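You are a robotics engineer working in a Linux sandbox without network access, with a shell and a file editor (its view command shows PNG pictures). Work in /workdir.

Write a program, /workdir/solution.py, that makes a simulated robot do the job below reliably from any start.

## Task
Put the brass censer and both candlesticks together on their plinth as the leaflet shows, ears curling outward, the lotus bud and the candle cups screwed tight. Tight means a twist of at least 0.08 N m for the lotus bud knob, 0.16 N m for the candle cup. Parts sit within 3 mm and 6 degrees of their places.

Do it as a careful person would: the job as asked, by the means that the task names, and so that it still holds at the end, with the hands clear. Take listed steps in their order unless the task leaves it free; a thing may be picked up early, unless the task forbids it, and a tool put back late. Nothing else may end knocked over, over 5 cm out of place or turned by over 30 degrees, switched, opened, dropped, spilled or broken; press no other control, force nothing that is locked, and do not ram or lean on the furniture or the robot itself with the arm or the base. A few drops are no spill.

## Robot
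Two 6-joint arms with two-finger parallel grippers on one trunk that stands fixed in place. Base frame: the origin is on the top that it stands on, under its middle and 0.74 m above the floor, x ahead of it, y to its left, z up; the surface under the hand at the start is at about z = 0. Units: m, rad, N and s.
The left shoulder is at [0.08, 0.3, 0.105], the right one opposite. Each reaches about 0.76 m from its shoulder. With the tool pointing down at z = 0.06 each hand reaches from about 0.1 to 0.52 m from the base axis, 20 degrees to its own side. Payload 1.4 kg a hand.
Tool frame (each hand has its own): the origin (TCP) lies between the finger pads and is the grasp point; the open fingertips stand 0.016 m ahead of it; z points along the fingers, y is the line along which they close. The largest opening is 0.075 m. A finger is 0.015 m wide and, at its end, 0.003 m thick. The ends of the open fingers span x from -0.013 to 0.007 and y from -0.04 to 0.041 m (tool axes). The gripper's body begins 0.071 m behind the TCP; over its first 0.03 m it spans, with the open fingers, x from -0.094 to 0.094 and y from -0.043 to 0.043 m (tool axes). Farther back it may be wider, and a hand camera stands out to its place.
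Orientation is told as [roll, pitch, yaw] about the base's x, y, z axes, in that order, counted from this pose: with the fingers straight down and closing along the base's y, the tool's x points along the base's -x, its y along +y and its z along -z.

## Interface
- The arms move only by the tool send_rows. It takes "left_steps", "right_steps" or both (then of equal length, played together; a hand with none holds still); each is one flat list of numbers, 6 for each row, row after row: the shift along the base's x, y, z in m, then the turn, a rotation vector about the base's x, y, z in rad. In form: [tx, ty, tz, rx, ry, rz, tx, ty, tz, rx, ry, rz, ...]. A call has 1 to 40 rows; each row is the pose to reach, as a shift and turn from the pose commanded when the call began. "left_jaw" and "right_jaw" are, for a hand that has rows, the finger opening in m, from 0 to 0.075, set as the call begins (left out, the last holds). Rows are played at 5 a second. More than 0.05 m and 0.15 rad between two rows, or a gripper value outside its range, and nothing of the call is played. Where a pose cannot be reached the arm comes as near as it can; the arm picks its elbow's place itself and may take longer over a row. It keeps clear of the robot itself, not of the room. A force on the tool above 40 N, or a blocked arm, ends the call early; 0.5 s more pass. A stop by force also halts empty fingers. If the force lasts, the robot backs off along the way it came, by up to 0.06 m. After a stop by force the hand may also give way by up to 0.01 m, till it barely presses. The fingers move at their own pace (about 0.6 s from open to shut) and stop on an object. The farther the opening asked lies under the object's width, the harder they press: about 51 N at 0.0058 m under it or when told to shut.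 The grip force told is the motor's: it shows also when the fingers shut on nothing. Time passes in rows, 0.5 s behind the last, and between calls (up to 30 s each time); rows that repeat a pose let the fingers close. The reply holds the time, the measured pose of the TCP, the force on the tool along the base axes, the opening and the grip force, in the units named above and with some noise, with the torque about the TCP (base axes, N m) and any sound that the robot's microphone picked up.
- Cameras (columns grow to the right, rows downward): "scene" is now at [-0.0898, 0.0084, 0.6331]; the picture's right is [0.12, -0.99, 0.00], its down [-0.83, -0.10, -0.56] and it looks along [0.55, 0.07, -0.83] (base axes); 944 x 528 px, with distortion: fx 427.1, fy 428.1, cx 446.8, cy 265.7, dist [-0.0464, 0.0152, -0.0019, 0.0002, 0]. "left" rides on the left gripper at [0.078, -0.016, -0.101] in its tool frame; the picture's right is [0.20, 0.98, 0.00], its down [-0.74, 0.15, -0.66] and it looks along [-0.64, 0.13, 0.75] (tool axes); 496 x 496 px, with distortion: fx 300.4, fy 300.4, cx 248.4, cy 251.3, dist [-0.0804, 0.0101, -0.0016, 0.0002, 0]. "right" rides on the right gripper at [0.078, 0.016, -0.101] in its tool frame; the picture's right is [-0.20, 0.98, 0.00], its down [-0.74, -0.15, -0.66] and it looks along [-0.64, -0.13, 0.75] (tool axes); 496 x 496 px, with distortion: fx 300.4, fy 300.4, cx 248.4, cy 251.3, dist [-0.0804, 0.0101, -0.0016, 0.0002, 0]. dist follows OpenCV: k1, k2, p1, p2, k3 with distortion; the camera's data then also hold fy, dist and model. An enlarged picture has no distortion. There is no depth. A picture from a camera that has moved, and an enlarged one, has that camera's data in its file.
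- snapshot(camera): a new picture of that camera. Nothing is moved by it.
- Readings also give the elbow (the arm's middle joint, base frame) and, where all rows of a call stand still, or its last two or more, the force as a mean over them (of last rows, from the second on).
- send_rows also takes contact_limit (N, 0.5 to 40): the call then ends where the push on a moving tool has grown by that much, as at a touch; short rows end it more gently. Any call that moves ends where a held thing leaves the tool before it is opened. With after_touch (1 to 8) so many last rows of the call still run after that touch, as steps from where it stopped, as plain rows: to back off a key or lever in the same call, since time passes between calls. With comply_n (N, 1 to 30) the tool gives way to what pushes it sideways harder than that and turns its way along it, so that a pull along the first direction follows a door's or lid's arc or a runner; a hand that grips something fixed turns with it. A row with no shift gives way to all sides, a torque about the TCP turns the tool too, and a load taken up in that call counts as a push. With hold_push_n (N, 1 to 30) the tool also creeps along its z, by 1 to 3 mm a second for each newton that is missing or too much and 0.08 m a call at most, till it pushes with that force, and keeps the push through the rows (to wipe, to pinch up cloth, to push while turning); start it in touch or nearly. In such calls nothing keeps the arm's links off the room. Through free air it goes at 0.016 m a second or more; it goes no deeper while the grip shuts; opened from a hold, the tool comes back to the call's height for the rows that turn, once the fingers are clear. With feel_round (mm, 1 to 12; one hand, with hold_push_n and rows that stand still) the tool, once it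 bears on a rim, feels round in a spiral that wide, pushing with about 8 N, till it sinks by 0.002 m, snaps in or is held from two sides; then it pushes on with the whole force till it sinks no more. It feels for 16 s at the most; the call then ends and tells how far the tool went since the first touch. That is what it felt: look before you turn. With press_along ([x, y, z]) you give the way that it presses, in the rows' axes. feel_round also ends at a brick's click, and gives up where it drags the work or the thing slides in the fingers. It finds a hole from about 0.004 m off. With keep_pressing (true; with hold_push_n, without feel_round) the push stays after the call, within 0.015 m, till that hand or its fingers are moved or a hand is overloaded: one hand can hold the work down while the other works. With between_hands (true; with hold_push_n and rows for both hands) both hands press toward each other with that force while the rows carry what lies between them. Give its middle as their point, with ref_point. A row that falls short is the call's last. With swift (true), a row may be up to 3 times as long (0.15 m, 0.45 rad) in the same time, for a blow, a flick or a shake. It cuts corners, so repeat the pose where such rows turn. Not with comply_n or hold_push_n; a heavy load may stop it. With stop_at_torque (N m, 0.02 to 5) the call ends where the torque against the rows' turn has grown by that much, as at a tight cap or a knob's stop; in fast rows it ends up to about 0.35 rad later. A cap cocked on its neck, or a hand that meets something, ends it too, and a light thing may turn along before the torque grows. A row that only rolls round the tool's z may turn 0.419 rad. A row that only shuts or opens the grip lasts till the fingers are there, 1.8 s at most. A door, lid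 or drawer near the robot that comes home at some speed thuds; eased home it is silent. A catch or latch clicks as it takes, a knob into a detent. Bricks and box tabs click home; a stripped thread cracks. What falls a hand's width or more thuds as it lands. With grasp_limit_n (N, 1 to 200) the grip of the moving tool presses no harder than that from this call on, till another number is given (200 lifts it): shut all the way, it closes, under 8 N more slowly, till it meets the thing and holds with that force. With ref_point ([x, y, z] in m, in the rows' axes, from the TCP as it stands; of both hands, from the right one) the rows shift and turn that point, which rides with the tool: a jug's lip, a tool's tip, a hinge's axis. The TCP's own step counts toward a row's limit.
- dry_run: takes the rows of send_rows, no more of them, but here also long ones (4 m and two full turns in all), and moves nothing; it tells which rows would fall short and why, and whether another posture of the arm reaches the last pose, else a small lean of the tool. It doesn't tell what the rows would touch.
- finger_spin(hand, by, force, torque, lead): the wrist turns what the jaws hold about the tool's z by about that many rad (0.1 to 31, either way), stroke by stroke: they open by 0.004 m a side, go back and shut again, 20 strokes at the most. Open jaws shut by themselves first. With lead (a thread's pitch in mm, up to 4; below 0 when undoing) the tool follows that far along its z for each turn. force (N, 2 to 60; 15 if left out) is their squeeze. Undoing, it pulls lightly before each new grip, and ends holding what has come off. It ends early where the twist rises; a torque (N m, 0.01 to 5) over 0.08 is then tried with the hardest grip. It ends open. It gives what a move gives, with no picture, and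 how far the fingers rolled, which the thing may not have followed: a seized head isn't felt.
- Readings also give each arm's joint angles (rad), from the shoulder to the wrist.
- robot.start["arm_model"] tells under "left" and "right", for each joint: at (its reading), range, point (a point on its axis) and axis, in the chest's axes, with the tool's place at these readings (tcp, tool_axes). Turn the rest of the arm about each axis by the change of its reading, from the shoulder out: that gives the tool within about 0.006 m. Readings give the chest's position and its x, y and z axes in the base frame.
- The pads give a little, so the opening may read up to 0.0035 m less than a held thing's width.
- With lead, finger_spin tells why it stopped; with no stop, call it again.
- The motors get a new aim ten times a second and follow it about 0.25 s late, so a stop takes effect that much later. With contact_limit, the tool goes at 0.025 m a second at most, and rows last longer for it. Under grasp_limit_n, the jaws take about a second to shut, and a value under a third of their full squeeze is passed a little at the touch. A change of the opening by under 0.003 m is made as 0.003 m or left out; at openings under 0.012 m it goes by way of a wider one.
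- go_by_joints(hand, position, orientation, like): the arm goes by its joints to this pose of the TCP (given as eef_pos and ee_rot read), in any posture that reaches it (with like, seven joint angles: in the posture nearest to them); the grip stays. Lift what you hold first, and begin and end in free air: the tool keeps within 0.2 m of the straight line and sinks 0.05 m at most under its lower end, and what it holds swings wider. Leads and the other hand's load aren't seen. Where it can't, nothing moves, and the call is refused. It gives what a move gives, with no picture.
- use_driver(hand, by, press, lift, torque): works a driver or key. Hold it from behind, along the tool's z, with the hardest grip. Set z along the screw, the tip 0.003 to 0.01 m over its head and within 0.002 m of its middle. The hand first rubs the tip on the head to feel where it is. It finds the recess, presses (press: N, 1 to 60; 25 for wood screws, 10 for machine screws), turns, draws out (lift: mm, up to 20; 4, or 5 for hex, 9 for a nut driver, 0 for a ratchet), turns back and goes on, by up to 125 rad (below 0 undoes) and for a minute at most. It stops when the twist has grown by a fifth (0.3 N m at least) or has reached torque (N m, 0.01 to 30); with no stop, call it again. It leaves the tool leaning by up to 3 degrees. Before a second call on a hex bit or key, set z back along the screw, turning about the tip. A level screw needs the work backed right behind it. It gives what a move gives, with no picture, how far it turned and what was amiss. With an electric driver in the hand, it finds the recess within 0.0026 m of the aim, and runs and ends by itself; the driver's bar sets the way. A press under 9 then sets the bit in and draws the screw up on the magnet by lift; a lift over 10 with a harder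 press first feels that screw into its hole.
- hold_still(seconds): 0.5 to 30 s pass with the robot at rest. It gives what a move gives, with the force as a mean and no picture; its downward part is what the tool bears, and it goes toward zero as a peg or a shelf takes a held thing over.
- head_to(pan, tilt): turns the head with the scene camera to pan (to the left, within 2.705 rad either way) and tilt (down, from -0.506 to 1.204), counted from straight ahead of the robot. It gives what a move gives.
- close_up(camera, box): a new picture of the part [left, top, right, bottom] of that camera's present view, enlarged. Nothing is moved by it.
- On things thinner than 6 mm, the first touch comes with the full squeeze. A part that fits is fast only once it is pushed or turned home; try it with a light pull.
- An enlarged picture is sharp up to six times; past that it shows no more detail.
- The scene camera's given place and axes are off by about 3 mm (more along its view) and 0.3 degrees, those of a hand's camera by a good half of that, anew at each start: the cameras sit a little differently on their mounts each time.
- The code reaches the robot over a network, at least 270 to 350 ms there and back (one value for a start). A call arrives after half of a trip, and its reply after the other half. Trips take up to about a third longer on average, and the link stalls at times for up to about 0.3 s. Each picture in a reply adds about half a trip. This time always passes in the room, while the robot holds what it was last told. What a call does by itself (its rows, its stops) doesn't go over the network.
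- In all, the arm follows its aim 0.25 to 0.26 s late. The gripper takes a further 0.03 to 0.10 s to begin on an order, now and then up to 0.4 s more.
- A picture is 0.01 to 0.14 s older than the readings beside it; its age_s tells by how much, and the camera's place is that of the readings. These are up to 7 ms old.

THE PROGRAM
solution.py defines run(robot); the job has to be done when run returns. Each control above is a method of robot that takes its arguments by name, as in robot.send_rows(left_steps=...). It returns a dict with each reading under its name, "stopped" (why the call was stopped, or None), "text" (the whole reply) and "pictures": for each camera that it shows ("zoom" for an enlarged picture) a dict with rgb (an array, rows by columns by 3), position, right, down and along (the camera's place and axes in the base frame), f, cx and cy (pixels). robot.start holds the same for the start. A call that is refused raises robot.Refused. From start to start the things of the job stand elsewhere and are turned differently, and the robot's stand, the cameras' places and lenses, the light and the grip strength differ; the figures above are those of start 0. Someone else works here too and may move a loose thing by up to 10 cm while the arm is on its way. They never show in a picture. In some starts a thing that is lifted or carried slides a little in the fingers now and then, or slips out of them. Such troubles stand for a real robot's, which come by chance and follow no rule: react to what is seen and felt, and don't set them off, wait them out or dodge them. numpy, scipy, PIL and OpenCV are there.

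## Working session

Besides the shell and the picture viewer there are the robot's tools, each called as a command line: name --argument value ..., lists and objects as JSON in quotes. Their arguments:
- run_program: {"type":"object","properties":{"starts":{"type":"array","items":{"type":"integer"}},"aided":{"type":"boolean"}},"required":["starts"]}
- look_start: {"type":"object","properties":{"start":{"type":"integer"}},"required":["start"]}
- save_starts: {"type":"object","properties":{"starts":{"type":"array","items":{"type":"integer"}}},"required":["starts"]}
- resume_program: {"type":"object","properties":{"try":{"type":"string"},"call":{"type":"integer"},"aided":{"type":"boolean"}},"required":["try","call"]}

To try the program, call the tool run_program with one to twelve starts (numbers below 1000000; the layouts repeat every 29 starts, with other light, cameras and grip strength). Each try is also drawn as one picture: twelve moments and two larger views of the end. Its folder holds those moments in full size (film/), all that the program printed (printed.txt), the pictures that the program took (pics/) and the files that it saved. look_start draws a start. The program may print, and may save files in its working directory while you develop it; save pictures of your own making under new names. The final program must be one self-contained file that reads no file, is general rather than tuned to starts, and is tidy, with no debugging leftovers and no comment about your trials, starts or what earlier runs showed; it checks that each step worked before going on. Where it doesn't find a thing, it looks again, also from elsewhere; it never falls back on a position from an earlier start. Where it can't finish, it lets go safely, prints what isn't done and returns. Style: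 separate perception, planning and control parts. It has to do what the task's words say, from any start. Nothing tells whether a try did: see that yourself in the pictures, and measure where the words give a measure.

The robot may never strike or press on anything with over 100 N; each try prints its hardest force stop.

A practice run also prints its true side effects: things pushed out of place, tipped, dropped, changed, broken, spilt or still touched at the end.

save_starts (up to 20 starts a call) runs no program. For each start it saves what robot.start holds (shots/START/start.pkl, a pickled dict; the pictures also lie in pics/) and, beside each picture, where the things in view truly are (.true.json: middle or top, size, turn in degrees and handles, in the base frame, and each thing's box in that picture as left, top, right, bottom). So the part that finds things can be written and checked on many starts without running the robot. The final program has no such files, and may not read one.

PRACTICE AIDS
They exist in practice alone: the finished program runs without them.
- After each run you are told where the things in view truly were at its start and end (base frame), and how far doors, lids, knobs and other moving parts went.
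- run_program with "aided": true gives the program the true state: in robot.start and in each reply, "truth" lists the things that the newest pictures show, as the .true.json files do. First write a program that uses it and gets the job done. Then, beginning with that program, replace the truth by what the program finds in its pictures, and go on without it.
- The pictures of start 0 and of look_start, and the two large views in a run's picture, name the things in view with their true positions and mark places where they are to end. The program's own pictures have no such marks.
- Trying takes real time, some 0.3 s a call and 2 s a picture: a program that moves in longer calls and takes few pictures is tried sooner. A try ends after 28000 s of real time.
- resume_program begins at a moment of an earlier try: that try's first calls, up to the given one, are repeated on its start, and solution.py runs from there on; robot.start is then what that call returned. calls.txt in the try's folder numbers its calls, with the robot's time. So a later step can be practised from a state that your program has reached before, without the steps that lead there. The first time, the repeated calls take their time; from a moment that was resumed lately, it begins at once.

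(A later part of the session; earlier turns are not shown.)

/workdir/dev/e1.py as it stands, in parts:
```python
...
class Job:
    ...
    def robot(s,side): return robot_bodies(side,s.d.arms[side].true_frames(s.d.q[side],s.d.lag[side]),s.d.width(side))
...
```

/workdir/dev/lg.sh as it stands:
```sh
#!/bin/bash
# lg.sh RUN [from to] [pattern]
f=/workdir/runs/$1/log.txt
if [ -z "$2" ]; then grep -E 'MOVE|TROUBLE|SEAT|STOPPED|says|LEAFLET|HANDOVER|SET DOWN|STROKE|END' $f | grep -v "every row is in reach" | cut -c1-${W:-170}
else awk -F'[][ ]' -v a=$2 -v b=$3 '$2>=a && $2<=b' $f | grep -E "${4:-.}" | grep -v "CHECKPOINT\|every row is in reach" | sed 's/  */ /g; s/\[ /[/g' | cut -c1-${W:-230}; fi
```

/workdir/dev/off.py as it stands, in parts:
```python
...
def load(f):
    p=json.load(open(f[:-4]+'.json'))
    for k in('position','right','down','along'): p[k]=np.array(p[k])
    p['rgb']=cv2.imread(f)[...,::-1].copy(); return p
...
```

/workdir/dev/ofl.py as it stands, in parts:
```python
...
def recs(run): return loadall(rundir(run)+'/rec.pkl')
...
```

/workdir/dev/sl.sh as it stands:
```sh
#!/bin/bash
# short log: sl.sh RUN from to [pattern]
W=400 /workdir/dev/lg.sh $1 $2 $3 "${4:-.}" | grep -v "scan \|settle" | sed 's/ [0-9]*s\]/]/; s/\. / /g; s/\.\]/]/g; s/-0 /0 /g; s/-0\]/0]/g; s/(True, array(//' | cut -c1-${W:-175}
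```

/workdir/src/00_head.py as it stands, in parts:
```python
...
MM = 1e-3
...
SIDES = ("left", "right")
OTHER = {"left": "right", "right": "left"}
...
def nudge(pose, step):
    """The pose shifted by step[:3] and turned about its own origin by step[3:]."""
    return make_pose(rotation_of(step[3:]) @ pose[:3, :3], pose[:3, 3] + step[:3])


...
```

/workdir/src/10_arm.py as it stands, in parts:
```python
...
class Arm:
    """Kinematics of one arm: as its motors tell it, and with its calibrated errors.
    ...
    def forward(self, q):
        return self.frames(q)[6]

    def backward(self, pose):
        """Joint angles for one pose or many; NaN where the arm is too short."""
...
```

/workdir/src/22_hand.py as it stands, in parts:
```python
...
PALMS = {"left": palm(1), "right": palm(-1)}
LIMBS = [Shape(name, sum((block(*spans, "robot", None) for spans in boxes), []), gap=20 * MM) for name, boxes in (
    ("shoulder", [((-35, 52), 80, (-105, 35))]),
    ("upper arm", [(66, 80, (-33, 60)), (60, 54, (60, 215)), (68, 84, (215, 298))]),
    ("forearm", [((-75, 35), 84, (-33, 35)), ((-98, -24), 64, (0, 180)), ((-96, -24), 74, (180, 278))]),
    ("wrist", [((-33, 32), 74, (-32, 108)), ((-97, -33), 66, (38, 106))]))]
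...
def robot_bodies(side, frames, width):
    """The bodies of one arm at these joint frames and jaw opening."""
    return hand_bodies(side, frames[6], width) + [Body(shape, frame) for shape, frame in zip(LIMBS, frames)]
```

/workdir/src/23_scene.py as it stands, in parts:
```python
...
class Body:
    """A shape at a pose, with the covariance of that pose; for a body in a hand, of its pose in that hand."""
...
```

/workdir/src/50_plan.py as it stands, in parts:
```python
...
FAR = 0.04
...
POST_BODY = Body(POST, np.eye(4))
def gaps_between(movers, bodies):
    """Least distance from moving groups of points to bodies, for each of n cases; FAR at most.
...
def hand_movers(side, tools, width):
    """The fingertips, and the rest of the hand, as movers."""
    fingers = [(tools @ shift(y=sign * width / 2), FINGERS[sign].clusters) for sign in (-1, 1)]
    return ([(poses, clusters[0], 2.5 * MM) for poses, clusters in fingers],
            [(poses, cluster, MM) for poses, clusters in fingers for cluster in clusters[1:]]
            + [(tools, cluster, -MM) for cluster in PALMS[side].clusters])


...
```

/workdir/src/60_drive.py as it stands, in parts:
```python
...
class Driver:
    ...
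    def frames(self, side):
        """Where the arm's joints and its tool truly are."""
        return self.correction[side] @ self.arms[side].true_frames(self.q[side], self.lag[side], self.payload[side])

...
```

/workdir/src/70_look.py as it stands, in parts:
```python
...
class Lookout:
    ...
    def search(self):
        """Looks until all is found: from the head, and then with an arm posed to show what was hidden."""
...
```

```bash
cd /workdir; cat dev/selfc.py; sed -n 1,145p src/10_arm.py | grep -n "def \|^[A-Z_]* =" 
```

```text
def run(robot):
    robot=Recorder(robot); job=Job(robot); d=job.driver; rng=np.random.default_rng(1); out=[]
    for side, arm in d.arms.items():
        place = d.pose(side)[:2, 3]
        d.swing(side, [arm.backward(tool_pose([*place, *way[:1]], 0, way[1])) for way in ((0.165, 0.15), (0.23, 0.6))]); d.relax(side)
        job.mover.travel(side, parked(arm))
    def trial(side,q,tag,other):
        arm=d.arms[side]; path=np.linspace(d.command[side],q,7)[1:-1]; path=np.r_[path,np.linspace(path[-1],q,7)[1:]]
        o=arm.forward(d.command[side])
        try: t=robot._r.dry_run(**{side+'_steps':np.ravel([difference(p,o) for p in arm.forward(path)]).tolist()})['text']
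        except robot.Refused as e: t='REFUSED '+str(e)
        out.append((tag,side,path,t,d.q[OTHER[side]].copy(),d.width(side),d.width(OTHER[side]))); pickle.dump(out,open('selfc.pkl','wb'))
    side='left'; arm=d.arms[side]
    job.mover.travel(side, arm.backward(tool_pose([0.33,0.3,0.23],0,0.6)),0.05)
    q=rng.uniform([-1.5,-1.2,1.2,-0.5,0.5,-1.9],[1.5,1.4,3,1.5,2.6,1.9],(60000,6)); T=arm.forward(q)
    q=q[(T[:,2,3]>0.0)&(T[:,2,3]<0.2)&(T[:,2,2]<-0.4)&(norm(T[:,:2,3]-arm.base[:2])<0.2)&(T[:,0,3]>0.03)][:1500]
    fr=arm.frames(q); g=gaps_between(sum(hand_movers(side,fr[6],0.05),[]),[Body(LIMBS[j],fr[j]) for j in(0,1)])
    for x in q[(g>-0.005)&(g<0.035)][:150]: trial(side,x,'own',None)
    q=rng.uniform([0.8,-1.0,0.5,-0.5,0.5,-1.9],[2.2,1.4,3,1.5,2.6,1.9],(60000,6)); T=arm.forward(q)
    q=q[(T[:,2,3]>0.02)&(T[:,2,3]<0.2)&(T[:,2,2]<-0.4)&(T[:,0,3]>0.08)&(T[:,0,3]<0.2)][:3000]
    fr=arm.frames(q); g=gaps_between(sum(hand_movers(side,fr[6],0.05),[])+[(fr[j],c,0) for j in(2,3) for c in LIMBS[j].clusters],[POST_BODY])
    for x in q[(g>0)&(g<0.035)][:80]: trial(side,x,'post',None)
    R=d.arms['right']
    for tool in (tool_pose([0.33,-0.02,0.28],0.9,1.0),tool_pose([0.33,-0.02,0.25],0.9,0.7)@turn(2,1.2)):
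        job.mover.travel('right',R.backward(tool),0.01)
        q=rng.uniform([0.3,-0.7,0.9,-0.6,0.5,-1.8],[1.4,0.6,2.4,1.4,2.6,1.8],(200000,6)); T=arm.forward(q)
        q=q[norm(T[:,:3,3]-tool[:3,3])<0.06][:1500]; fr=arm.frames(q)
        g=gaps_between(sum(hand_movers(side,fr[6],0.05),[]),robot_bodies('right',R.frames(d.q['right']),d.width('right')))
        for x in q[(g>0.002)&(g<0.03)][:70]: trial(side,x,'other',None)
    log(len(out))
5:JOINT_RANGE = np.array([[-2.583, 3.019], [-1.536, 2.059], [0.035, 3.054],
9:JOINT_AXES = (2, 1, 1, 1, 0, 2)
10:JOINT_STIFFNESS = np.array([80.0, 80.0, 80.0, 10.0, 10.0, 10.0])
11:GRAVITY = 9.81
12:LINK_MASSES = ((1, 1.47, (0, 0, 0.13)), (2, 0.98, (-0.04, 0, 0.12)), (3, 0.47, (0, 0, 0.04)),
26:    def __init__(self, side):
37:    def error_spread():
45:    def set_errors(self, errors):
50:    def frames(self, q, links=None):
60:    def forward(self, q):
63:    def backward(self, pose):
82:    def margin(q):
86:    def joint_lines(self, frames):
90:    def jacobian(self, q, point=None):
97:    def lead(self, q, point, force, moment=0.0):
105:    def load_terms(self, q, lag, payload):
118:    def true_frames(self, q, lag=0.0, payload=0.0):
123:    def true_pose(self, q, lag=0.0, payload=0.0):
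126:    def solve(self, pose, lag=0.0, payload=0.0, rounds=4):
133:    def error_jacobian(self, q, lag, point):
```

```bash
cd /workdir; ls runs/*/selfc.pkl; cat > /tmp/s2.py <<'E'
exec(open('/workdir/dev/ofl.py').read())
import re
ARMS={s:Arm(s) for s in SIDES}
def parts_gaps(side,q,w,qo,wo):
    arm=ARMS[side]; fr=arm.frames(q[None]); o=ARMS[OTHER[side]]; fo=o.frames(qo)
    tips,hand=hand_movers(side,fr[6],w); global FAR; FAR=0.1
    fing=tips+hand[:len(hand)-len(PALMS[side].clusters)]; palm=hand[-len(PALMS[side].clusters):]
    limbs=[(fr[j],c,0) for j in(2,3) for c in LIMBS[j].clusters]
    R={}
    for nm,m in(('fing',fing),('palm',palm),('limb',limbs)):
        for bn,b in(('sh',[Body(LIMBS[0],fr[0])]),('ua',[Body(LIMBS[1],fr[1])]),('post',[POST_BODY]),('osh',[Body(LIMBS[0],fo[0])]),('oua',[Body(LIMBS[1],fo[1])]),('orest',robot_bodies(OTHER[side],fo,wo)[:3]+robot_bodies(OTHER[side],fo,wo)[5:])):
            if nm=='limb' and bn=='ua': continue
            g=gaps_between(m,b)[0]
            if g<0.06: R[nm+'-'+bn]=round(g/MM)
    return R
def angles(r,side): return np.delete(r[side+'_joint angles'],2)
for run in sorted(glob.glob('/workdir/runs/0[12]*_start*')):
    if not os.path.exists(run+'/rec.pkl'): continue
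    rec=recs(run); last=None; seen=set()
    for r in rec:
        t=r['reply']['text']
        if 'would meet' in t and last:
            side='left' if 'left hand' in t else 'right'; arm=ARMS[side]
            m=re.search(r'row (\d+): the arm would meet the robot.s body; short by ([\d.]+)',t); row=int(m[1]); 
            st=np.reshape(r['args'][side+'_steps'],(-1,6))[row-1]; o=arm.forward(angles(last,side)); T=nudge(o,st); q=arm.backward(T)
            key=tuple((T[:3,3]*30).round())
            if key not in seen: print(os.path.basename(run),r['n'],side,T[:3,3].round(3),q.round(2),'short',m[2],parts_gaps(side,q,last[side+'_width'],angles(last,OTHER[side]),0.05))
            seen.add(key)
        if 'left_eef_pos' in r['reply']: last=r['reply']
E
python3 /tmp/s2.py
```

```text
runs/019_start0/selfc.pkl
011_start4 86 left [ 0.191 -0.328  0.046] [1.33 0.93 1.01 0.31 1.54 0.43] short 0.007 {'fing-osh': 37, 'fing-oua': 26, 'palm-osh': 20, 'palm-oua': 28, 'limb-post': 40, 'limb-oua': 52}
015_start0 108 right [ 0.235 -0.072  0.146] [ 0.85 -0.51  2.3   0.54  1.42 -0.19] short 0.005 {}
018_start1 853 right [ 0.141 -0.396  0.045] [-0.83 -0.62  2.55  1.03  1.76  0.63] short 0.004 {'fing-sh': 19, 'fing-ua': 9, 'palm-sh': 13, 'palm-ua': 17, 'limb-sh': 53}
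022_start13 352 left [ 0.15  -0.267  0.059] [ 1.41  0.55  1.76 -0.21  1.75  0.78] short 0.003 {'fing-osh': 11, 'fing-oua': 19, 'palm-osh': 12, 'palm-oua': 25, 'limb-post': 26, 'limb-osh': 58, 'limb-oua': 44}
022_start13 379 left [ 0.153 -0.273  0.057] [ 1.41  0.58  1.72 -0.21  1.76  0.77] short 0.018 {'fing-osh': 11, 'fing-oua': 18, 'palm-osh': 13, 'palm-oua': 23, 'limb-post': 23, 'limb-osh': 51, 'limb-oua': 41}
023_start0 716 right [ 0.138 -0.37   0.037] [-1.21  0.23  2.3   1.27  1.37  0.34] short 0.016 {'fing-sh': 18, 'fing-ua': 31, 'palm-sh': 38, 'palm-ua': 30}
023_start0 722 right [ 0.135 -0.365  0.072] [-0.76  0.22  2.17  1.47  1.57  0.09] short 0.035 {'fing-sh': 33, 'fing-ua': 29, 'palm-sh': 55, 'palm-ua': 18}
023_start1 247 right [ 0.14  -0.403  0.02 ] [-0.96 -0.44  2.57  0.92  1.66  0.53] short 0.03 {'fing-sh': 36, 'fing-ua': 23, 'palm-sh': 16, 'palm-ua': 16}
023_start1 449 right [ 0.18  -0.496  0.049] [-0.97 -0.81  2.82  0.27  1.6  -0.11] short 0.011 {'palm-sh': 24, 'palm-ua': 22, 'limb-sh': 43, 'limb-post': 44}
023_start1 453 right [ 0.18  -0.496  0.057] [-0.98 -0.83  2.79  0.31  1.6  -0.11] short 0.006 {'palm-sh': 23, 'palm-ua': 18, 'limb-sh': 45, 'limb-post': 43}
023_start1 521 right [ 0.146 -0.506  0.044] [-1.24 -0.83  2.83  0.3   1.41 -0.26] short 0.027 {'palm-sh': 17, 'palm-ua': 23, 'limb-sh': 40, 'limb-post': 37}
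023_start1 589 right [ 0.148 -0.512  0.056] [-1.26 -0.81  2.78  0.32  1.39 -0.29] short 0.014 {'palm-sh': 24, 'palm-ua': 21, 'limb-sh': 46, 'limb-post': 41}
023_start13 332 left [ 0.161 -0.3    0.024] [ 1.37  0.76  1.48 -0.04  1.62  0.75] short 0.037 {'fing-osh': 18, 'fing-oua': 18, 'palm-osh': 19, 'palm-oua': 16, 'limb-post': 29, 'limb-osh': 47, 'limb-oua': 39}
```

```bash
cd /workdir; cat > /tmp/s3.py <<'E'
exec(open('/tmp/s2.py').read().split('for run in')[0])
out=pickle.load(open('/workdir/runs/019_start0/selfc.pkl','rb'))
print(collections.Counter((o[0],'meet' in o[3],'fall short' in o[3]) for o in out))
rows=[]
for tag,side,path,t,qo,w,wo in out:
    if tag!='own': continue
    m=re.search(r'fall short: rows? ([\d, to-]+) \(row (\d+): ([^;]*); short by ([\d.]+)',t)
    if m and 'meet' in m[3]:
        k=int(m[2])-1; rows.append((1,float(m[4]),k,parts_gaps(side,path[k],w,qo,wo),path[k]))
    elif not m and 'REFUSED' not in t: rows.append((0,0,10,parts_gaps(side,path[-1],w,qo,wo),path[-1]))
rows.sort(key=lambda r:min(r[3].values(),default=99))
for r in rows:
    g=min(r[3].values(),default=99)
    if (r[0] and g>14) or (not r[0] and g<16): print(r[0],r[1],r[2],{k:v for k,v in r[3].items() if v<40},r[4].round(1))
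E
python3 /tmp/s3.py
```

```text
Counter({('other', False, False): 138, ('own', False, False): 102, ('post', False, False): 65, ('own', True, True): 48, ('post', True, True): 13, ('post', False, True): 2, ('other', True, True): 2})
0 0 10 {'fing-sh': 11, 'fing-ua': 11, 'palm-sh': -5, 'palm-ua': -1, 'limb-sh': 21} [ 1.2 -0.4  2.6  1.4  2.6 -1.3]
0 0 10 {'fing-sh': -4, 'fing-ua': 1, 'palm-sh': -1, 'palm-ua': -1} [-0.  -0.2  2.5  1.4  0.8 -0.1]
0 0 10 {'fing-sh': 5, 'fing-ua': 16, 'palm-sh': -3, 'palm-ua': -1, 'limb-sh': 7} [-0.1 -0.7  2.8  1.   0.7  1.6]
0 0 10 {'fing-sh': 8, 'fing-ua': 8, 'palm-sh': -2, 'palm-ua': 1} [-0.  -0.3  2.6  1.3  2.5 -1.7]
0 0 10 {'fing-sh': 9, 'fing-ua': 8, 'palm-sh': 2, 'palm-ua': -1, 'limb-sh': 29} [ 0.8 -0.5  2.6  1.3  2.5  1.8]
0 0 10 {'fing-sh': 13, 'fing-ua': 16, 'palm-sh': 0, 'palm-ua': -1} [0.7 0.1 2.5 1.3 2.2 1. ]
0 0 10 {'fing-sh': 28, 'fing-ua': 31, 'palm-ua': -1} [ 0.8 -0.7  2.3  1.5  2.4 -0. ]
0 0 10 {'fing-sh': 16, 'fing-ua': 25, 'palm-sh': -1, 'palm-ua': 1, 'limb-sh': 14} [-0.7 -0.4  2.9  0.9  0.6  0.2]
0 0 10 {'fing-sh': 19, 'fing-ua': 18, 'palm-sh': 0, 'palm-ua': -1, 'limb-sh': 11} [ 0.6 -0.9  2.7  1.1  2.6 -1.6]
0 0 10 {'fing-sh': 3, 'fing-ua': 17, 'palm-sh': 0, 'palm-ua': 1, 'limb-sh': 5} [-0.  -1.   2.8  0.9  1.7 -1.3]
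0 0 10 {'fing-sh': 19, 'fing-ua': 11, 'palm-sh': 7, 'palm-ua': 1, 'limb-sh': 27} [-0.6 -0.8  2.7  1.   1.1  0.2]
0 0 10 {'palm-sh': 15, 'palm-ua': 1} [-0.6 -0.9  2.6  0.8  2.4  0.5]
0 0 10 {'fing-sh': 1, 'fing-ua': 3, 'palm-sh': 4, 'palm-ua': 9} [ 0.6 -0.5  2.5  1.2  2.1 -0.8]
0 0 10 {'fing-sh': 23, 'fing-ua': 30, 'palm-sh': 23, 'palm-ua': 1} [ 0.7 -0.6  2.3  1.4  0.8 -0.2]
0 0 10 {'palm-sh': 6, 'palm-ua': 1} [ 0.3 -1.1  2.4  0.9  1.9 -0.3]
0 0 10 {'fing-sh': 36, 'palm-sh': 3, 'palm-ua': 7, 'limb-sh': 1, 'limb-post': 20} [-1.1 -1.   3.   0.5  0.7  1.2]
0 0 10 {'fing-sh': 14, 'fing-ua': 3, 'palm-sh': 6, 'palm-ua': 9} [-0.5 -1.1  2.6  1.1  1.4 -1.7]
0 0 10 {'fing-sh': 5, 'fing-ua': 22, 'palm-sh': 3, 'palm-ua': 6} [-0.2 -0.3  2.8  0.9  0.8  0.3]
0 0 10 {'fing-sh': 32, 'fing-ua': 39, 'palm-sh': 6, 'palm-ua': 9, 'limb-sh': 4, 'limb-post': 27} [-1.4 -0.9  3.   0.6  0.7 -1.9]
0 0 10 {'fing-sh': 24, 'fing-ua': 30, 'palm-sh': 8, 'palm-ua': 4} [-0.2 -0.2  2.7  0.8  0.7  0.2]
0 0 10 {'fing-sh': 13, 'fing-ua': 21, 'palm-sh': 8, 'palm-ua': 4} [ 1.3 -1.2  2.5  1.1  2.2 -0.3]
0 0 10 {'fing-sh': 5, 'fing-ua': 17, 'palm-sh': 14, 'palm-ua': 21} [-1.5 -0.8  2.4  1.5  0.9 -1.6]
0 0 10 {'fing-sh': 17, 'fing-ua': 6, 'palm-sh': 23, 'palm-ua': 11} [-0.1 -0.5  2.6  1.1  1.5  1.3]
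0 0 10 {'fing-sh': 7, 'fing-ua': 13, 'palm-sh': 9, 'palm-ua': 11, 'limb-sh': 32} [ 0.7 -0.2  2.7  1.2  2.5 -0.8]
0 0 10 {'fing-sh': 30, 'palm-ua': 8} [ 0.5 -0.8  2.3  1.4  2.3 -0.1]
0 0 10 {'palm-sh': 8, 'palm-ua': 9} [ 0.  -1.1  2.6  0.7  1.6  0.4]
0 0 10 {'palm-sh': 9, 'palm-ua': 13} [ 0.2 -0.9  2.4  0.9  1.5  0.1]
0 0 10 {'palm-ua': 9} [ 0.2 -0.2  2.3  1.3  0.9 -0.3]
0 0 10 {'fing-sh': 9, 'fing-ua': 14, 'palm-sh': 37, 'palm-ua': 30} [ 0.4 -0.8  2.3  1.4  1.5  0.4]
0 0 10 {'fing-sh': 9, 'fing-ua': 15, 'palm-sh': 15, 'palm-ua': 9} [ 0.4 -0.4  2.7  0.9  1.5  1. ]
0 0 10 {'fing-sh': 9, 'fing-ua': 9, 'palm-sh': 15, 'palm-ua': 18} [ 0.7 -0.6  2.5  1.3  2.2  1.9]
0 0 10 {'fing-sh': 9, 'fing-ua': 10, 'palm-sh': 23, 'palm-ua': 19} [ 1.2  0.   2.4  1.3  1.9 -0.7]
0 0 10 {'fing-sh': 28, 'fing-ua': 16, 'palm-sh': 18, 'palm-ua': 11, 'limb-sh': 34, 'limb-post': 21} [-1.3 -1.   2.7  0.9  0.8  0.3]
0 0 10 {'fing-sh': 18, 'fing-ua': 27, 'palm-sh': 11, 'palm-ua': 23} [ 0.6 -0.9  2.3  1.4  2.2  1.1]
0 0 10 {'fing-sh': 33, 'palm-sh': 11, 'palm-ua': 11} [0.9 0.5 2.3 1.3 2.3 0.8]
0 0 10 {'palm-ua': 11} [-0.5 -0.3  2.2  1.5  0.9 -0.4]
0 0 10 {'fing-sh': 16, 'fing-ua': 11, 'palm-sh': 23, 'palm-ua': 18} [ 0.5 -0.2  2.5  1.2  2.1 -1.5]
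0 0 10 {'fing-sh': 12, 'fing-ua': 20, 'palm-sh': 15, 'palm-ua': 21} [0.3 0.5 2.4 1.3 1.1 1.8]
0 0 10 {'fing-sh': 23, 'fing-ua': 21, 'palm-sh': 14, 'palm-ua': 12, 'limb-sh': 19} [ 0.1 -0.9  2.7  1.   0.6  1.4]
0 0 10 {'fing-ua': 39, 'palm-sh': 13, 'palm-ua': 16} [-0.9 -0.4  2.3  1.3  2.   0.5]
0 0 10 {'palm-sh': 14, 'palm-ua': 13} [-1.1 -0.2  2.4  0.8  1.1 -0.4]
0 0 10 {'palm-sh': 14, 'palm-ua': 19} [-0.3 -0.4  2.4  0.9  1.8  0.4]
0 0 10 {'fing-sh': 28, 'fing-ua': 27, 'palm-sh': 26, 'palm-ua': 14, 'limb-sh': 25} [-0.6 -0.7  2.8  0.9  1.7 -1.6]
0 0 10 {'fing-post': 18, 'palm-sh': 20, 'palm-ua': 18, 'palm-post': 14} [ 1.3 -0.   2.3  1.2  1.1 -0.8]
0 0 10 {'fing-sh': 15, 'fing-ua': 24, 'palm-sh': 14, 'palm-ua': 24} [-0.1 -0.8  2.3  1.5  0.9 -1.5]
0 0 10 {'fing-sh': 28, 'fing-ua': 24, 'palm-sh': 15, 'palm-ua': 19, 'limb-sh': 32, 'limb-post': 29} [-1.4 -0.9  2.7  0.8  0.9  0.9]
0 0 10 {'fing-sh': 24, 'fing-ua': 23, 'palm-sh': 20, 'palm-ua': 15, 'limb-sh': 28} [-0.2 -0.7  2.8  0.9  2.3  1.8]
0 0 10 {'fing-sh': 33, 'fing-ua': 31, 'palm-sh': 15, 'palm-ua': 15, 'limb-sh': 16} [ 0.8 -1.2  2.9  0.7  2.2 -1. ]
1 0.007 10 {'fing-sh': 16, 'fing-ua': 25, 'palm-sh': 33, 'palm-ua': 37, 'limb-post': 16} [-1.4 -0.9  2.3  1.4  1.9  1.8]
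1 0.009 4 {'fing-sh': 17, 'fing-ua': 22, 'palm-sh': 26, 'palm-ua': 25} [ 1.1  0.1  2.6  1.   2.  -1.2]
1 0.009 8 {'fing-sh': 19, 'fing-ua': 23, 'palm-sh': 25, 'palm-ua': 21} [-1.2 -0.1  2.3  1.4  1.9  0.6]
1 0.011 9 {'fing-ua': 33, 'palm-sh': 31, 'palm-ua': 28} [ 1.   0.   2.4  1.1  1.1 -1.1]
```

```bash
cd /workdir; cat > /tmp/s3.py <<'E'
exec(open('/tmp/s2.py').read().split('for run in')[0])
out=pickle.load(open('/workdir/runs/019_start0/selfc.pkl','rb'))
c=collections.Counter(re.sub(r'[\d.]+','N',o[3])[:200] for o in out if o[0]=='own')
for k,v in c.most_common(12): print(v,k)
E
python3 /tmp/s3.py; sed -n 20,145p src/10_arm.py
```

```text
102 every row is in reach
5 left hand would fall short: row N, N, N, N, N, N, N (row N: the arm would meet the robot's body; short by N m and N rad; no clear posture reaches the last pose from here)
4 left hand would fall short: row N, N, N, N, N (row N: the arm would meet the robot's body; short by N m and N rad; no clear posture reaches the last pose from here; it does with the tool turned by [-N
3 left hand would fall short: row N, N (row N: the arm would meet the robot's body; short by N m and N rad; no clear posture reaches the last pose from here)
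3 left hand would fall short: row N, N, N, N, N, N (row N: the arm would meet the robot's body; short by N m and N rad; no clear posture reaches the last pose from here; it does with the tool turned by 
2 left hand would fall short: row N, N, N, N (row N: the arm would meet the robot's body; short by N m and N rad; no clear posture reaches the last pose from here; it does with the tool turned by [-N, N
2 left hand would fall short: row N, N, N (row N: the arm would meet the robot's body; short by N m and N rad; no clear posture reaches the last pose from here; it does with the tool turned by [-N, N, N
2 left hand would fall short: row N, N (row N: the arm would meet the robot's body; short by N m and N rad; no clear posture reaches the last pose from here; it does with the tool turned by [-N, -N, N] 
2 left hand would fall short: row N (row N: the arm would meet the robot's body; short by N m and N rad; no clear posture reaches the last pose from here; it does with the tool turned by [-N, N, -N] rad
2 left hand would fall short: row N, N (row N: the arm would meet the robot's body; short by N m and N rad; no clear posture reaches the last pose from here; it does with the tool turned by [N, N, N] ra
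2 left hand would fall short: row N, N, N, N, N, N, N, N (row N: the arm would meet the robot's body; short by N m and N rad; no clear posture reaches the last pose from here)
2 left hand would fall short: row N, N, N, N, N, N (row N: the arm would meet the robot's body; short by N m and N rad; no clear posture reaches the last pose from here)
    then each joint's give under load, then each joint's backlash.
    """

    ERROR_MEAN = np.r_[np.zeros(4), -0.9, np.zeros(37), [0, 0.04, 0.07, 0.21, 0.35, 0.3],
                       [0.14, 0.1, 0.1, 0.15, 0.12, 0.1]] * DEG

    def __init__(self, side):
        self.side = side
        self.sign = 1 if side == "left" else -1
        self.base = np.array([0.06, 0.3 * self.sign, SHOULDER_HEIGHT])
        self.links = [shift(*self.base), shift(SHOULDER_OFFSET), shift(z=UPPER_ARM),
                      shift(-FOREARM_RISE, 0, FOREARM), shift(z=WRIST), shift(), shift(HAND_OFFSET, 0, HAND)]
        self.senses = np.array([-self.sign, 1, 1, 1, -self.sign, -self.sign])
        self.zeros = np.array([0, 0, 0, 0, np.pi / 2, 0])
        self.set_errors(self.ERROR_MEAN)

    @staticmethod
    def error_spread():
        links = np.tile(np.r_[[0.7 * MM] * 3, [0.25 * DEG] * 3], (7, 1))
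        links[0] = [6 * MM] * 3 + [0.7 * DEG] * 3
        links[6] = [2 * MM] * 3 + [0.7 * DEG] * 3
        for joint, axis in enumerate(JOINT_AXES):
            links[joint, 3 + axis] = 1.5 * DEG
        return np.r_[links.ravel(), np.array([1e-3, 0.02, 0.04, 0.1, 0.15, 0.1]) * DEG, [0.04 * DEG] * 6]

    def set_errors(self, errors):
        self.errors = np.array(errors)
        self.true_links = [link @ nudge(np.eye(4), step)
                           for link, step in zip(self.links, self.errors[:42].reshape(7, 6))]

    def frames(self, q, links=None):
        """Each joint's frame after its turn, then the tool's; q may be n x 6."""
        links = links or self.links
        angles = (np.asarray(q) - self.zeros) * self.senses
        frames, pose = [], np.eye(4)
        for joint, axis in enumerate(JOINT_AXES):
            pose = pose @ links[joint] @ turn(axis, angles[..., joint])
            frames.append(pose)
        return frames + [pose @ links[6]]

    def forward(self, q):
        return self.frames(q)[6]

    def backward(self, pose):
        """Joint angles for one pose or many; NaN where the arm is too short."""
        wrist = apply(pose, [-HAND_OFFSET, 0, -HAND]) - self.base
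        heading = np.arctan2(wrist[..., 1], wrist[..., 0])
        local = turn(2, -heading) @ pose
        pitch = np.arctan2(local[..., 0, 2], local[..., 2, 2]) % (2 * np.pi)
        sway = np.arcsin(np.clip(-local[..., 1, 2], -1, 1))
        rest = turn(0, -sway) @ turn(1, -pitch) @ local
        out = norm(wrist[..., :2]) - SHOULDER_OFFSET - WRIST * np.sin(pitch)
        up = wrist[..., 2] - WRIST * np.cos(pitch)
        forearm = np.hypot(FOREARM, FOREARM_RISE)
        cosine = (out ** 2 + up ** 2 - UPPER_ARM ** 2 - forearm ** 2) / (2 * UPPER_ARM * forearm)
        bend = np.where(abs(cosine) < 0.985, np.arccos(np.clip(cosine, -1, 1)), np.nan)
        shoulder = np.arctan2(out, up) - np.arctan2(forearm * np.sin(bend), UPPER_ARM + forearm * cosine)
        elbow = bend + np.arctan2(FOREARM_RISE, FOREARM)
        roll = np.arctan2(rest[..., 1, 0], rest[..., 0, 0])
        return np.stack([heading, shoulder, elbow, pitch - shoulder - elbow, sway, roll], -1) * self.senses + self.zeros

    @staticmethod
    def margin(q):
        """How far joint angles are from the nearest joint's end; negative if out of reach."""
        return np.nan_to_num(np.minimum(q - JOINT_RANGE[:, 0], JOINT_RANGE[:, 1] - q), nan=-1).min(-1)

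    def joint_lines(self, frames):
        axes = np.stack([f[..., :3, a] * s for f, a, s in zip(frames, JOINT_AXES, self.senses)], -2)
        return axes, np.stack([f[..., :3, 3] for f in frames[:6]], -2)

    def jacobian(self, q, point=None):
        """Step of the tool (or of a point on it) for each joint's turn, 6 x 6."""
        frames = self.frames(q)
        axes, origins = self.joint_lines(frames)
        point = frames[6][:3, 3] if point is None else point
        return np.r_[np.cross(axes, point - origins).T, axes.T]

    def lead(self, q, point, force, moment=0.0):
        """How far each motor's aim has to lead it, to exert a force at a point in the tool's frame."""
        frames = self.frames(q)
        axes, origins = self.joint_lines(frames)
        levers = apply(frames[6], point)[..., None, :] - origins
        moments = np.cross(levers, np.asarray(force)[..., None, :]) + moment
        return (moments * axes).sum(-1) / JOINT_STIFFNESS

    def load_terms(self, q, lag, payload):
        """Gravity's torque on each joint, and the side of its backlash that it rests on."""
        frames = self.frames(q)
        axes, origins = self.joint_lines(frames)
        torque = np.zeros(np.shape(q))
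        for link, mass, middle in LINK_MASSES + ((6, payload, (0, 0, 0)),):
            lever = apply(frames[link], middle)[..., None, :] - origins
            moments = GRAVITY * np.expand_dims(mass, -1) * np.cross(lever, axes)[..., 2]
            torque[..., :link + 1] += moments[..., :link + 1]
        rest = np.tanh(torque / 0.06)
        rest[..., 0] = lag
        return torque, rest

    def true_frames(self, q, lag=0.0, payload=0.0):
        """Frames with the errors. lag (-1 to 1) is where the first joint lies in its backlash."""
        torque, rest = self.load_terms(q, lag, payload)
        return self.frames(q + self.errors[42:48] * torque + self.errors[48:] * rest, self.true_links)

    def true_pose(self, q, lag=0.0, payload=0.0):
        return self.true_frames(q, lag, payload)[6]

    def solve(self, pose, lag=0.0, payload=0.0, rounds=4):
        """Motor angles that truly bring the tool to one pose or many; NaN if none do."""
        q = goal = self.backward(pose)
        for _ in range(rounds):
            q = q + wrap(goal - self.backward(self.true_pose(q, lag, payload)))
        return q

    def error_jacobian(self, q, lag, point):
        """Step of a point on the tool for each of the error terms."""
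        frames = self.true_frames(q, lag)
        columns = []
        for parent, link in zip([np.eye(4)] + frames[:6], self.true_links):
            frame = parent @ link
            axes = parent[:3, :3].T
            columns += [np.c_[axes, np.zeros((3, 3))], np.c_[np.cross(axes, point - frame[:3, 3]), axes]]
        by_joint = self.jacobian(q, point).T
        columns += [by_joint * term[:, None] for term in self.load_terms(q, lag, 0.0)]
        return np.vstack(columns).T
```

```bash
cd /workdir; W=200 dev/sl.sh 023_start1 247 320 | head -60; echo; W=200 dev/sl.sh 023_start2 147 180 | head -40
```

```text
[247] dry_run says None ["right hand would fall short: row 1 (row 1: the arm would meet the robot's body; short by 0.03 m and 0.0 rad; another posture of the arm reaches the last pose)"]
[247] TROUBLE the right hand does not get at the censer lid this way
[247] MOVE censer lid [0.144 -0.411 0 ] right 0 23 2.6 [0.282, -0.155, 0.134]))
[252] locate r lid [-0.1 -0.7 0 0 0 0 ] 0.87 12:0.80,228:0.87 ERR[1.9 -1.4 -0.4] cam[-0.7 -0.2 -0.3]
[255] at grasp [0.5 -0.1 -1 0.1 0.1 0.1]
[256] shut 0.0557 54.8
[257] lifted [0.5 0.9 -0.1 0.1 -0.1 -0.1] 0.0557
[259] grip r lid [-0.6 0.1 -0.4 -0.1 0.2 0.1] 0.86 33:0.87,188:0.86 ERR[0.7 -1.1 0.1] cam[-0.3 0.3 -0.3]
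[263] watch left [0.15 0.15 0 ]
[267] grip r lid [-0.5 0.3 -0.6 0.5 0.1 0 ] 0.72 127:0.86,143:0.52,89:0.84 ERR[1.2 -0.1 0.3] | stack [0.1 -0.4 0 0 0 0 ] 0.75 109:0.72,111:0.74,119:0.79 cam[-0.4 -0.4 -0.3] cam[-0.4 0 -0.4]
[272] grip r lid [0 0.1 0.1 -0.3 -0.3 -0.1] 0.73 116:0.84,108:0.56,60:0.84 ERR[0.4 -0.9 0.2] | stack [-0.1 -0.1 0 0 0 -0.1] 0.69 97:0.70,90:0.72,130:0.67 cam[0 0 0.1] cam[-0.3 0.3 0 ]
[272] miss [-0.2 0.6 4.2 -0.3 -0.3 0.3] 0.0557
[273] home [-0.1 0.4 4.2 0.6 -0.1 0 ] [-0.5, -0.7, 6.2]
[280] grip r lid [0.4 -0.1 0.3 -0.1 -0.2 -0.1] 0.73 116:0.83,98:0.54,56:0.84 ERR[0.6 -0.6 0.4] | stack [0 0 0 0 0 0] 0.71 95:0.70,83:0.73,132:0.71 cam[-0.1 0 0.1] cam[0.1 -0.1 0.2]
[280] miss [-0.1 0.2 2.4 0.3 0 -0.3] 0.0557
[281] home [-0.6 0 3.9 0.2 -0.7 0.2] [0.8, -3.1, 7.8]
[288] grip r lid [0.2 0.2 -0.1 -0.1 -0.3 0 ] 0.75 112:0.86,97:0.56,53:0.85 ERR[0.1 -0.7 0.8] | stack [0 0 0 0 0 -0.4] 0.71 96:0.71,82:0.73,132:0.70 cam[-0.1 0.1 0.1] cam[-0.1 0.1 0 ]
[288] miss [0.6 -0.1 1.8 0 0 0.3] 0.0557
[289] home [0.4 1.7 6.1 1 -0.8 -0.3] [3.4, -1.4, 8.4]
[295] grip r lid [0.5 0.1 0 0.4 -0.1 0 ] 0.74 118:0.85,99:0.51,60:0.88 ERR[0 -0.7 0.7] | stack [-0.1 0.1 0 0 0 0 ] 0.69 99:0.68,83:0.71,132:0.70 cam[0 0 0] cam[0.1 0 0 ]
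[295] miss [1.1 0 2.7 0.4 0.2 0 ] 0.0557
[299] grip r lid [0.5 0.2 -0.4 0 -0.2 0 ] 0.75 115:0.85,105:0.58,61:0.88 ERR[0.2 -0.3 0 ] | stack [0 -0.1 0 0 0 0 ] 0.73 99:0.73,85:0.71,132:0.74 cam[0 0.1 0.1] cam[0.1 0.1 -0.1]
[299] miss [0.5 0.3 4 -0.2 -0.4 -0.1] 0.0557
[300] home [0.5 1.1 5.8 1.2 -0.5 -0.3] [-0.3, -1.5, 5.4]
[308] grip r lid [0.4 0.3 -0.1 0 -0.3 -0.1] 0.75 112:0.85,95:0.58,60:0.83 ERR[0.7 -0.6 0.7] | stack [0.2 0 0 0 0 0 ] 0.71 95:0.69,81:0.72,138:0.71 cam[-0.1 0 0 ] cam[0.1 0.1 0 ]
[308] miss [-0.1 0.3 1.7 0 0.2 0.1] 0.0557
[309] home [-0.4 0.6 4.4 0.4 -1.1 0.3] [-3.4, -0.9, 2.8]
[316] grip r lid [0.6 0.1 -0.3 0.1 -0.2 0 ] 0.76 116:0.85,98:0.57,56:0.88 ERR[0.2 -0.4 0 ] | stack [0 0.1 0 0 0 0.1] 0.70 98:0.71,81:0.70,131:0.69 cam[0 0 0] cam[0.3 0 0 ]
[316] miss [0.4 0 2 0.2 0.1 -0.1] 0.0557
[317] home [0.2 1.2 6.2 0.9 -0.6 0 ] [1.4, -0.9, 4.6]
[318] TROUBLE the censer lid does not go into its seat

[147] inspect stand [0.2 -0.6 -0.2 0.1 0.1 -0.3] 0.83 49:0.82,86:0.82,80:0.85 ERR[-1.4 0 -0.2] | stack [0 -0.3 0 0 0 -0.1] 0.81 85:0.82,116:0.86,85:0.73 cam[-0.7 -0.2 -0.5] cam[0.2 -0.4 0 ]
[147] inspect stand [0.2 -0.4 -0.4 0.3 0.1 0 ] 0.83 48:0.84,88:0.82,77:0.84 ERR[-1.3 0.1 -0.4] | stack [0 -0.3 0 0 0 -0.1] 0.80 86:0.81,117:0.86,84:0.73 cam[-0.7 -0.3 -0.6] cam[0.2 -0.2 -0.1]
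[147] SEAT censer stand [0.5 -0.2 0.3] 0.1
[147] MOVE candlestick foot [0.459 0.672 0 ] left 0 38 1.8 [0.45 , 0.376, 0.02 ]))
[155] locate foot [-0.3 -2 0.2 0.1 0.2 -0.2] 0.82 43:0.75,107:0.85 ERR[0.3 0.9 0.2] cam[0.5 0.2 -0.5]
[158] at grasp [-0.8 -0.4 -0.7 0 0.1 -0.3]
[159] shut 0.0051 59.1
[160] lifted [-0.6 -1.4 -0.5 0 0.2 0 ] 0.0051
[162] grip foot [1.2 0.6 0.5 0.6 -1.1 0.1] 0.56 30:0.22,57:0.74 ERR[-0.5 -1.5 -0.2] cam[0.1 0 0.2]
[162] grip foot [1.3 0.5 0.8 0.6 -1.1 0 ] 0.57 30:0.24,57:0.75 ERR[-0.5 -1.6 0.2] cam[0.1 -0.1 0.1]
[162] grip foot [0.9 1.4 2.5 0.8 -0.8 0 ] 0.58 26:0.21,59:0.74 ERR[-0.6 -1 -4.2] cam[0 0 0.1]
[162] grip foot [0.2 2.6 2.6 1.6 -0.5 -0.1] 0.54 23:0.15,60:0.69 ERR[-0.8 -0.8 -10.1] cam[-0.3 0.3 0 ]
[162] grip foot [3 3.5 5 2 -1.8 -0.1] 0.61 20:0.20,57:0.75 ERR[0.4 -0.4 -13.8] cam[-0.1 0.2 0.1]
[162] grip foot [3.3 4 6.9 2.2 -1.6 -0.1] 0.64 13:0.22,60:0.73 ERR[0.9 -0.1 -17.8] cam[0.1 -0.1 0.1]
[162] grip foot [3.1 5.1 7.5 3.1 -1.4 0.1] 0.69 63:0.69 ERR[1 -0.2 -23.3] cam[0 0 0]
[162] grip foot [3.1 5.9 9.8 3.2 -1.1 0.1] 0.65 66:0.65 ERR[1.4 0.4 -27 ] cam[0 0 0]
[162] grip foot [-1.8 -0.1 1.4 -0.2 1 0 ] 0.46 69:0.46 cam[0 0 0]
[162] grip foot [-3.2 3.6 2 2 1.5 -0.1] 0.57 74:0.57 cam[0 0 0]
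[162] grip foot [-1.2 10.6 0.1 8 0.5 -0.1] 0.50 33:0.27,61:0.63 ERR[-1.2 0.4 -0.2] cam[-0.2 0.2 -0.1]
[162] grip foot [-1.9 11.1 -1.2 7.2 0.8 -0.2] 0.44 30:0.26,62:0.52 ERR[-1.4 1.8 -7.4] cam[-0.1 0 -0.2]
[162] grip foot [-1.1 8.4 -2.6 5.4 0.5 -0.1] 0.31 26:0.30,67:0.31 ERR[-1.2 1.5 -14.9] cam[-0.2 0.1 -0.1]
[162] grip foot [3.2 -9.1 -1.4 -6.6 -2.3 -0.1] 0.56 21:0.20,60:0.68 ERR[0.1 -3.2 -1 ] cam[0 -0.1 -0.1]
[162] grip foot [2.9 -8.7 0.8 -5.8 -1.9 -0.2] 0.58 15:0.24,65:0.66 ERR[0.5 -3.9 -4.8] cam[-0.1 -0.1 -0.3]
[162] grip foot [5.5 -7.5 2.4 -4.5 -3.2 -0.4] 0.64 67:0.64 ERR[1.3 -4.3 -9.3] cam[0 0 0]
[162] grip foot [0.6 6.2 -2.5 4.9 -0.4 0.4] 0.21 37:0.25,71:0.19 ERR[-0.9 1.5 -2.5] cam[0.1 0 0 ]
[162] grip foot [-0.2 6.9 -3.5 5.2 0.2 0.3] 0.24 34:0.25,69:0.23 ERR[-1 1.8 -9.4] cam[-0.1 0.1 -0.1]
[162] grip foot [0.1 6.1 -3.5 4.6 0.1 0.3] 0.26 31:0.35,69:0.23 ERR[-0.8 1.8 -15.6] cam[0.1 -0.2 -0.2]
[162] grip foot [1.4 -0.6 0.7 -0.6 -1 -0.3] 0.22 24:0.15,85:0.23 ERR[0.4 -4.1 0.5] cam[0.1 0 0.1]
[162] grip foot [1.2 -0.6 1.5 -1.1 -0.9 -0.2] 0.21 24:0.14,95:0.22 ERR[0.3 -3.4 -4.4] cam[0 0 0.1]
[162] grip foot [-0.1 -0.5 1 -0.6 0.1 0.2] 0.19 24:0.17,96:0.19 ERR[0.4 -3.9 -11.2] cam[0.1 -0.1 0 ]
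[162] grip foot [0.2 0.6 0.1 0.2 -0.1 0.1] 0.20 40:0.28,80:0.16 ERR[-1.3 3.2 -2.9] cam[-0.1 0.2 0.2]
[162] grip foot [-0.4 0.6 -0.6 0.5 0.3 -0.2] 0.18 36:0.26,79:0.14 ERR[-1.2 2.9 -9.3] cam[-0.1 0 -0.1]
[162] grip foot [0.3 0.9 0.1 0.5 -0.2 0.2] 0.18 34:0.24,74:0.16 ERR[-1.4 3.2 -14.8] cam[-0.1 0.1 0.1]
[162] grip foot [1.4 0.3 -0.6 1.3 -0.7 -0.7] 0.18 34:0.14,78:0.19 ERR[0.9 -7.3 -2.4] cam[0.2 -0.2 -0.1]
[162] grip foot [0.3 -0.6 0.6 -0.2 -0.1 -0.1] 0.12 35:0.10,71:0.13 ERR[0.8 -6.4 -6.2] cam[0 0 0.1]
[162] grip foot [-0.4 -0.9 -0.5 -0.3 0.2 0 ] 0.17 33:0.15,88:0.18 ERR[0.5 -6.7 -13.2] cam[-0.1 0.1 0.1]
[166] watch right [-0.15 -0.17 0.08]
[170] grip foot [0.1 2.4 0.9 0.8 0 0 ] 0.42 22:0.37,67:0.54,105:0.35 ERR[-0.4 0 -23.8] | stack [0.1 0.1 0 0 0 0 ] 0.82 35:0.87,107:0.85,85:0.77 cam[0.1 0.6 0.5] cam[0 -0.6 -0.9]
[170] grip foot [0.1 2.2 1.6 0.4 -0.1 -0.1] 0.42 22:0.28,64:0.57,105:0.36 ERR[-0.5 0.4 -23.2] | stack [0 0.1 0 0 0 0 ] 0.82 35:0.87,108:0.84,86:0.77 cam[-0.1 0.7 0.1] cam[0.1 -0.7 -0.9]
[170] grip foot [-0.1 3.6 -0.4 3.2 -0.3 0 ] 0.40 24:0.32,77:0.47,110:0.38 | stack [0 0.1 0 0 0 0 ] 0.83 36:0.87,107:0.84,77:0.79 cam[-0.1 0.8 -0.1] cam[0.3 -0.8 -0.8]
```

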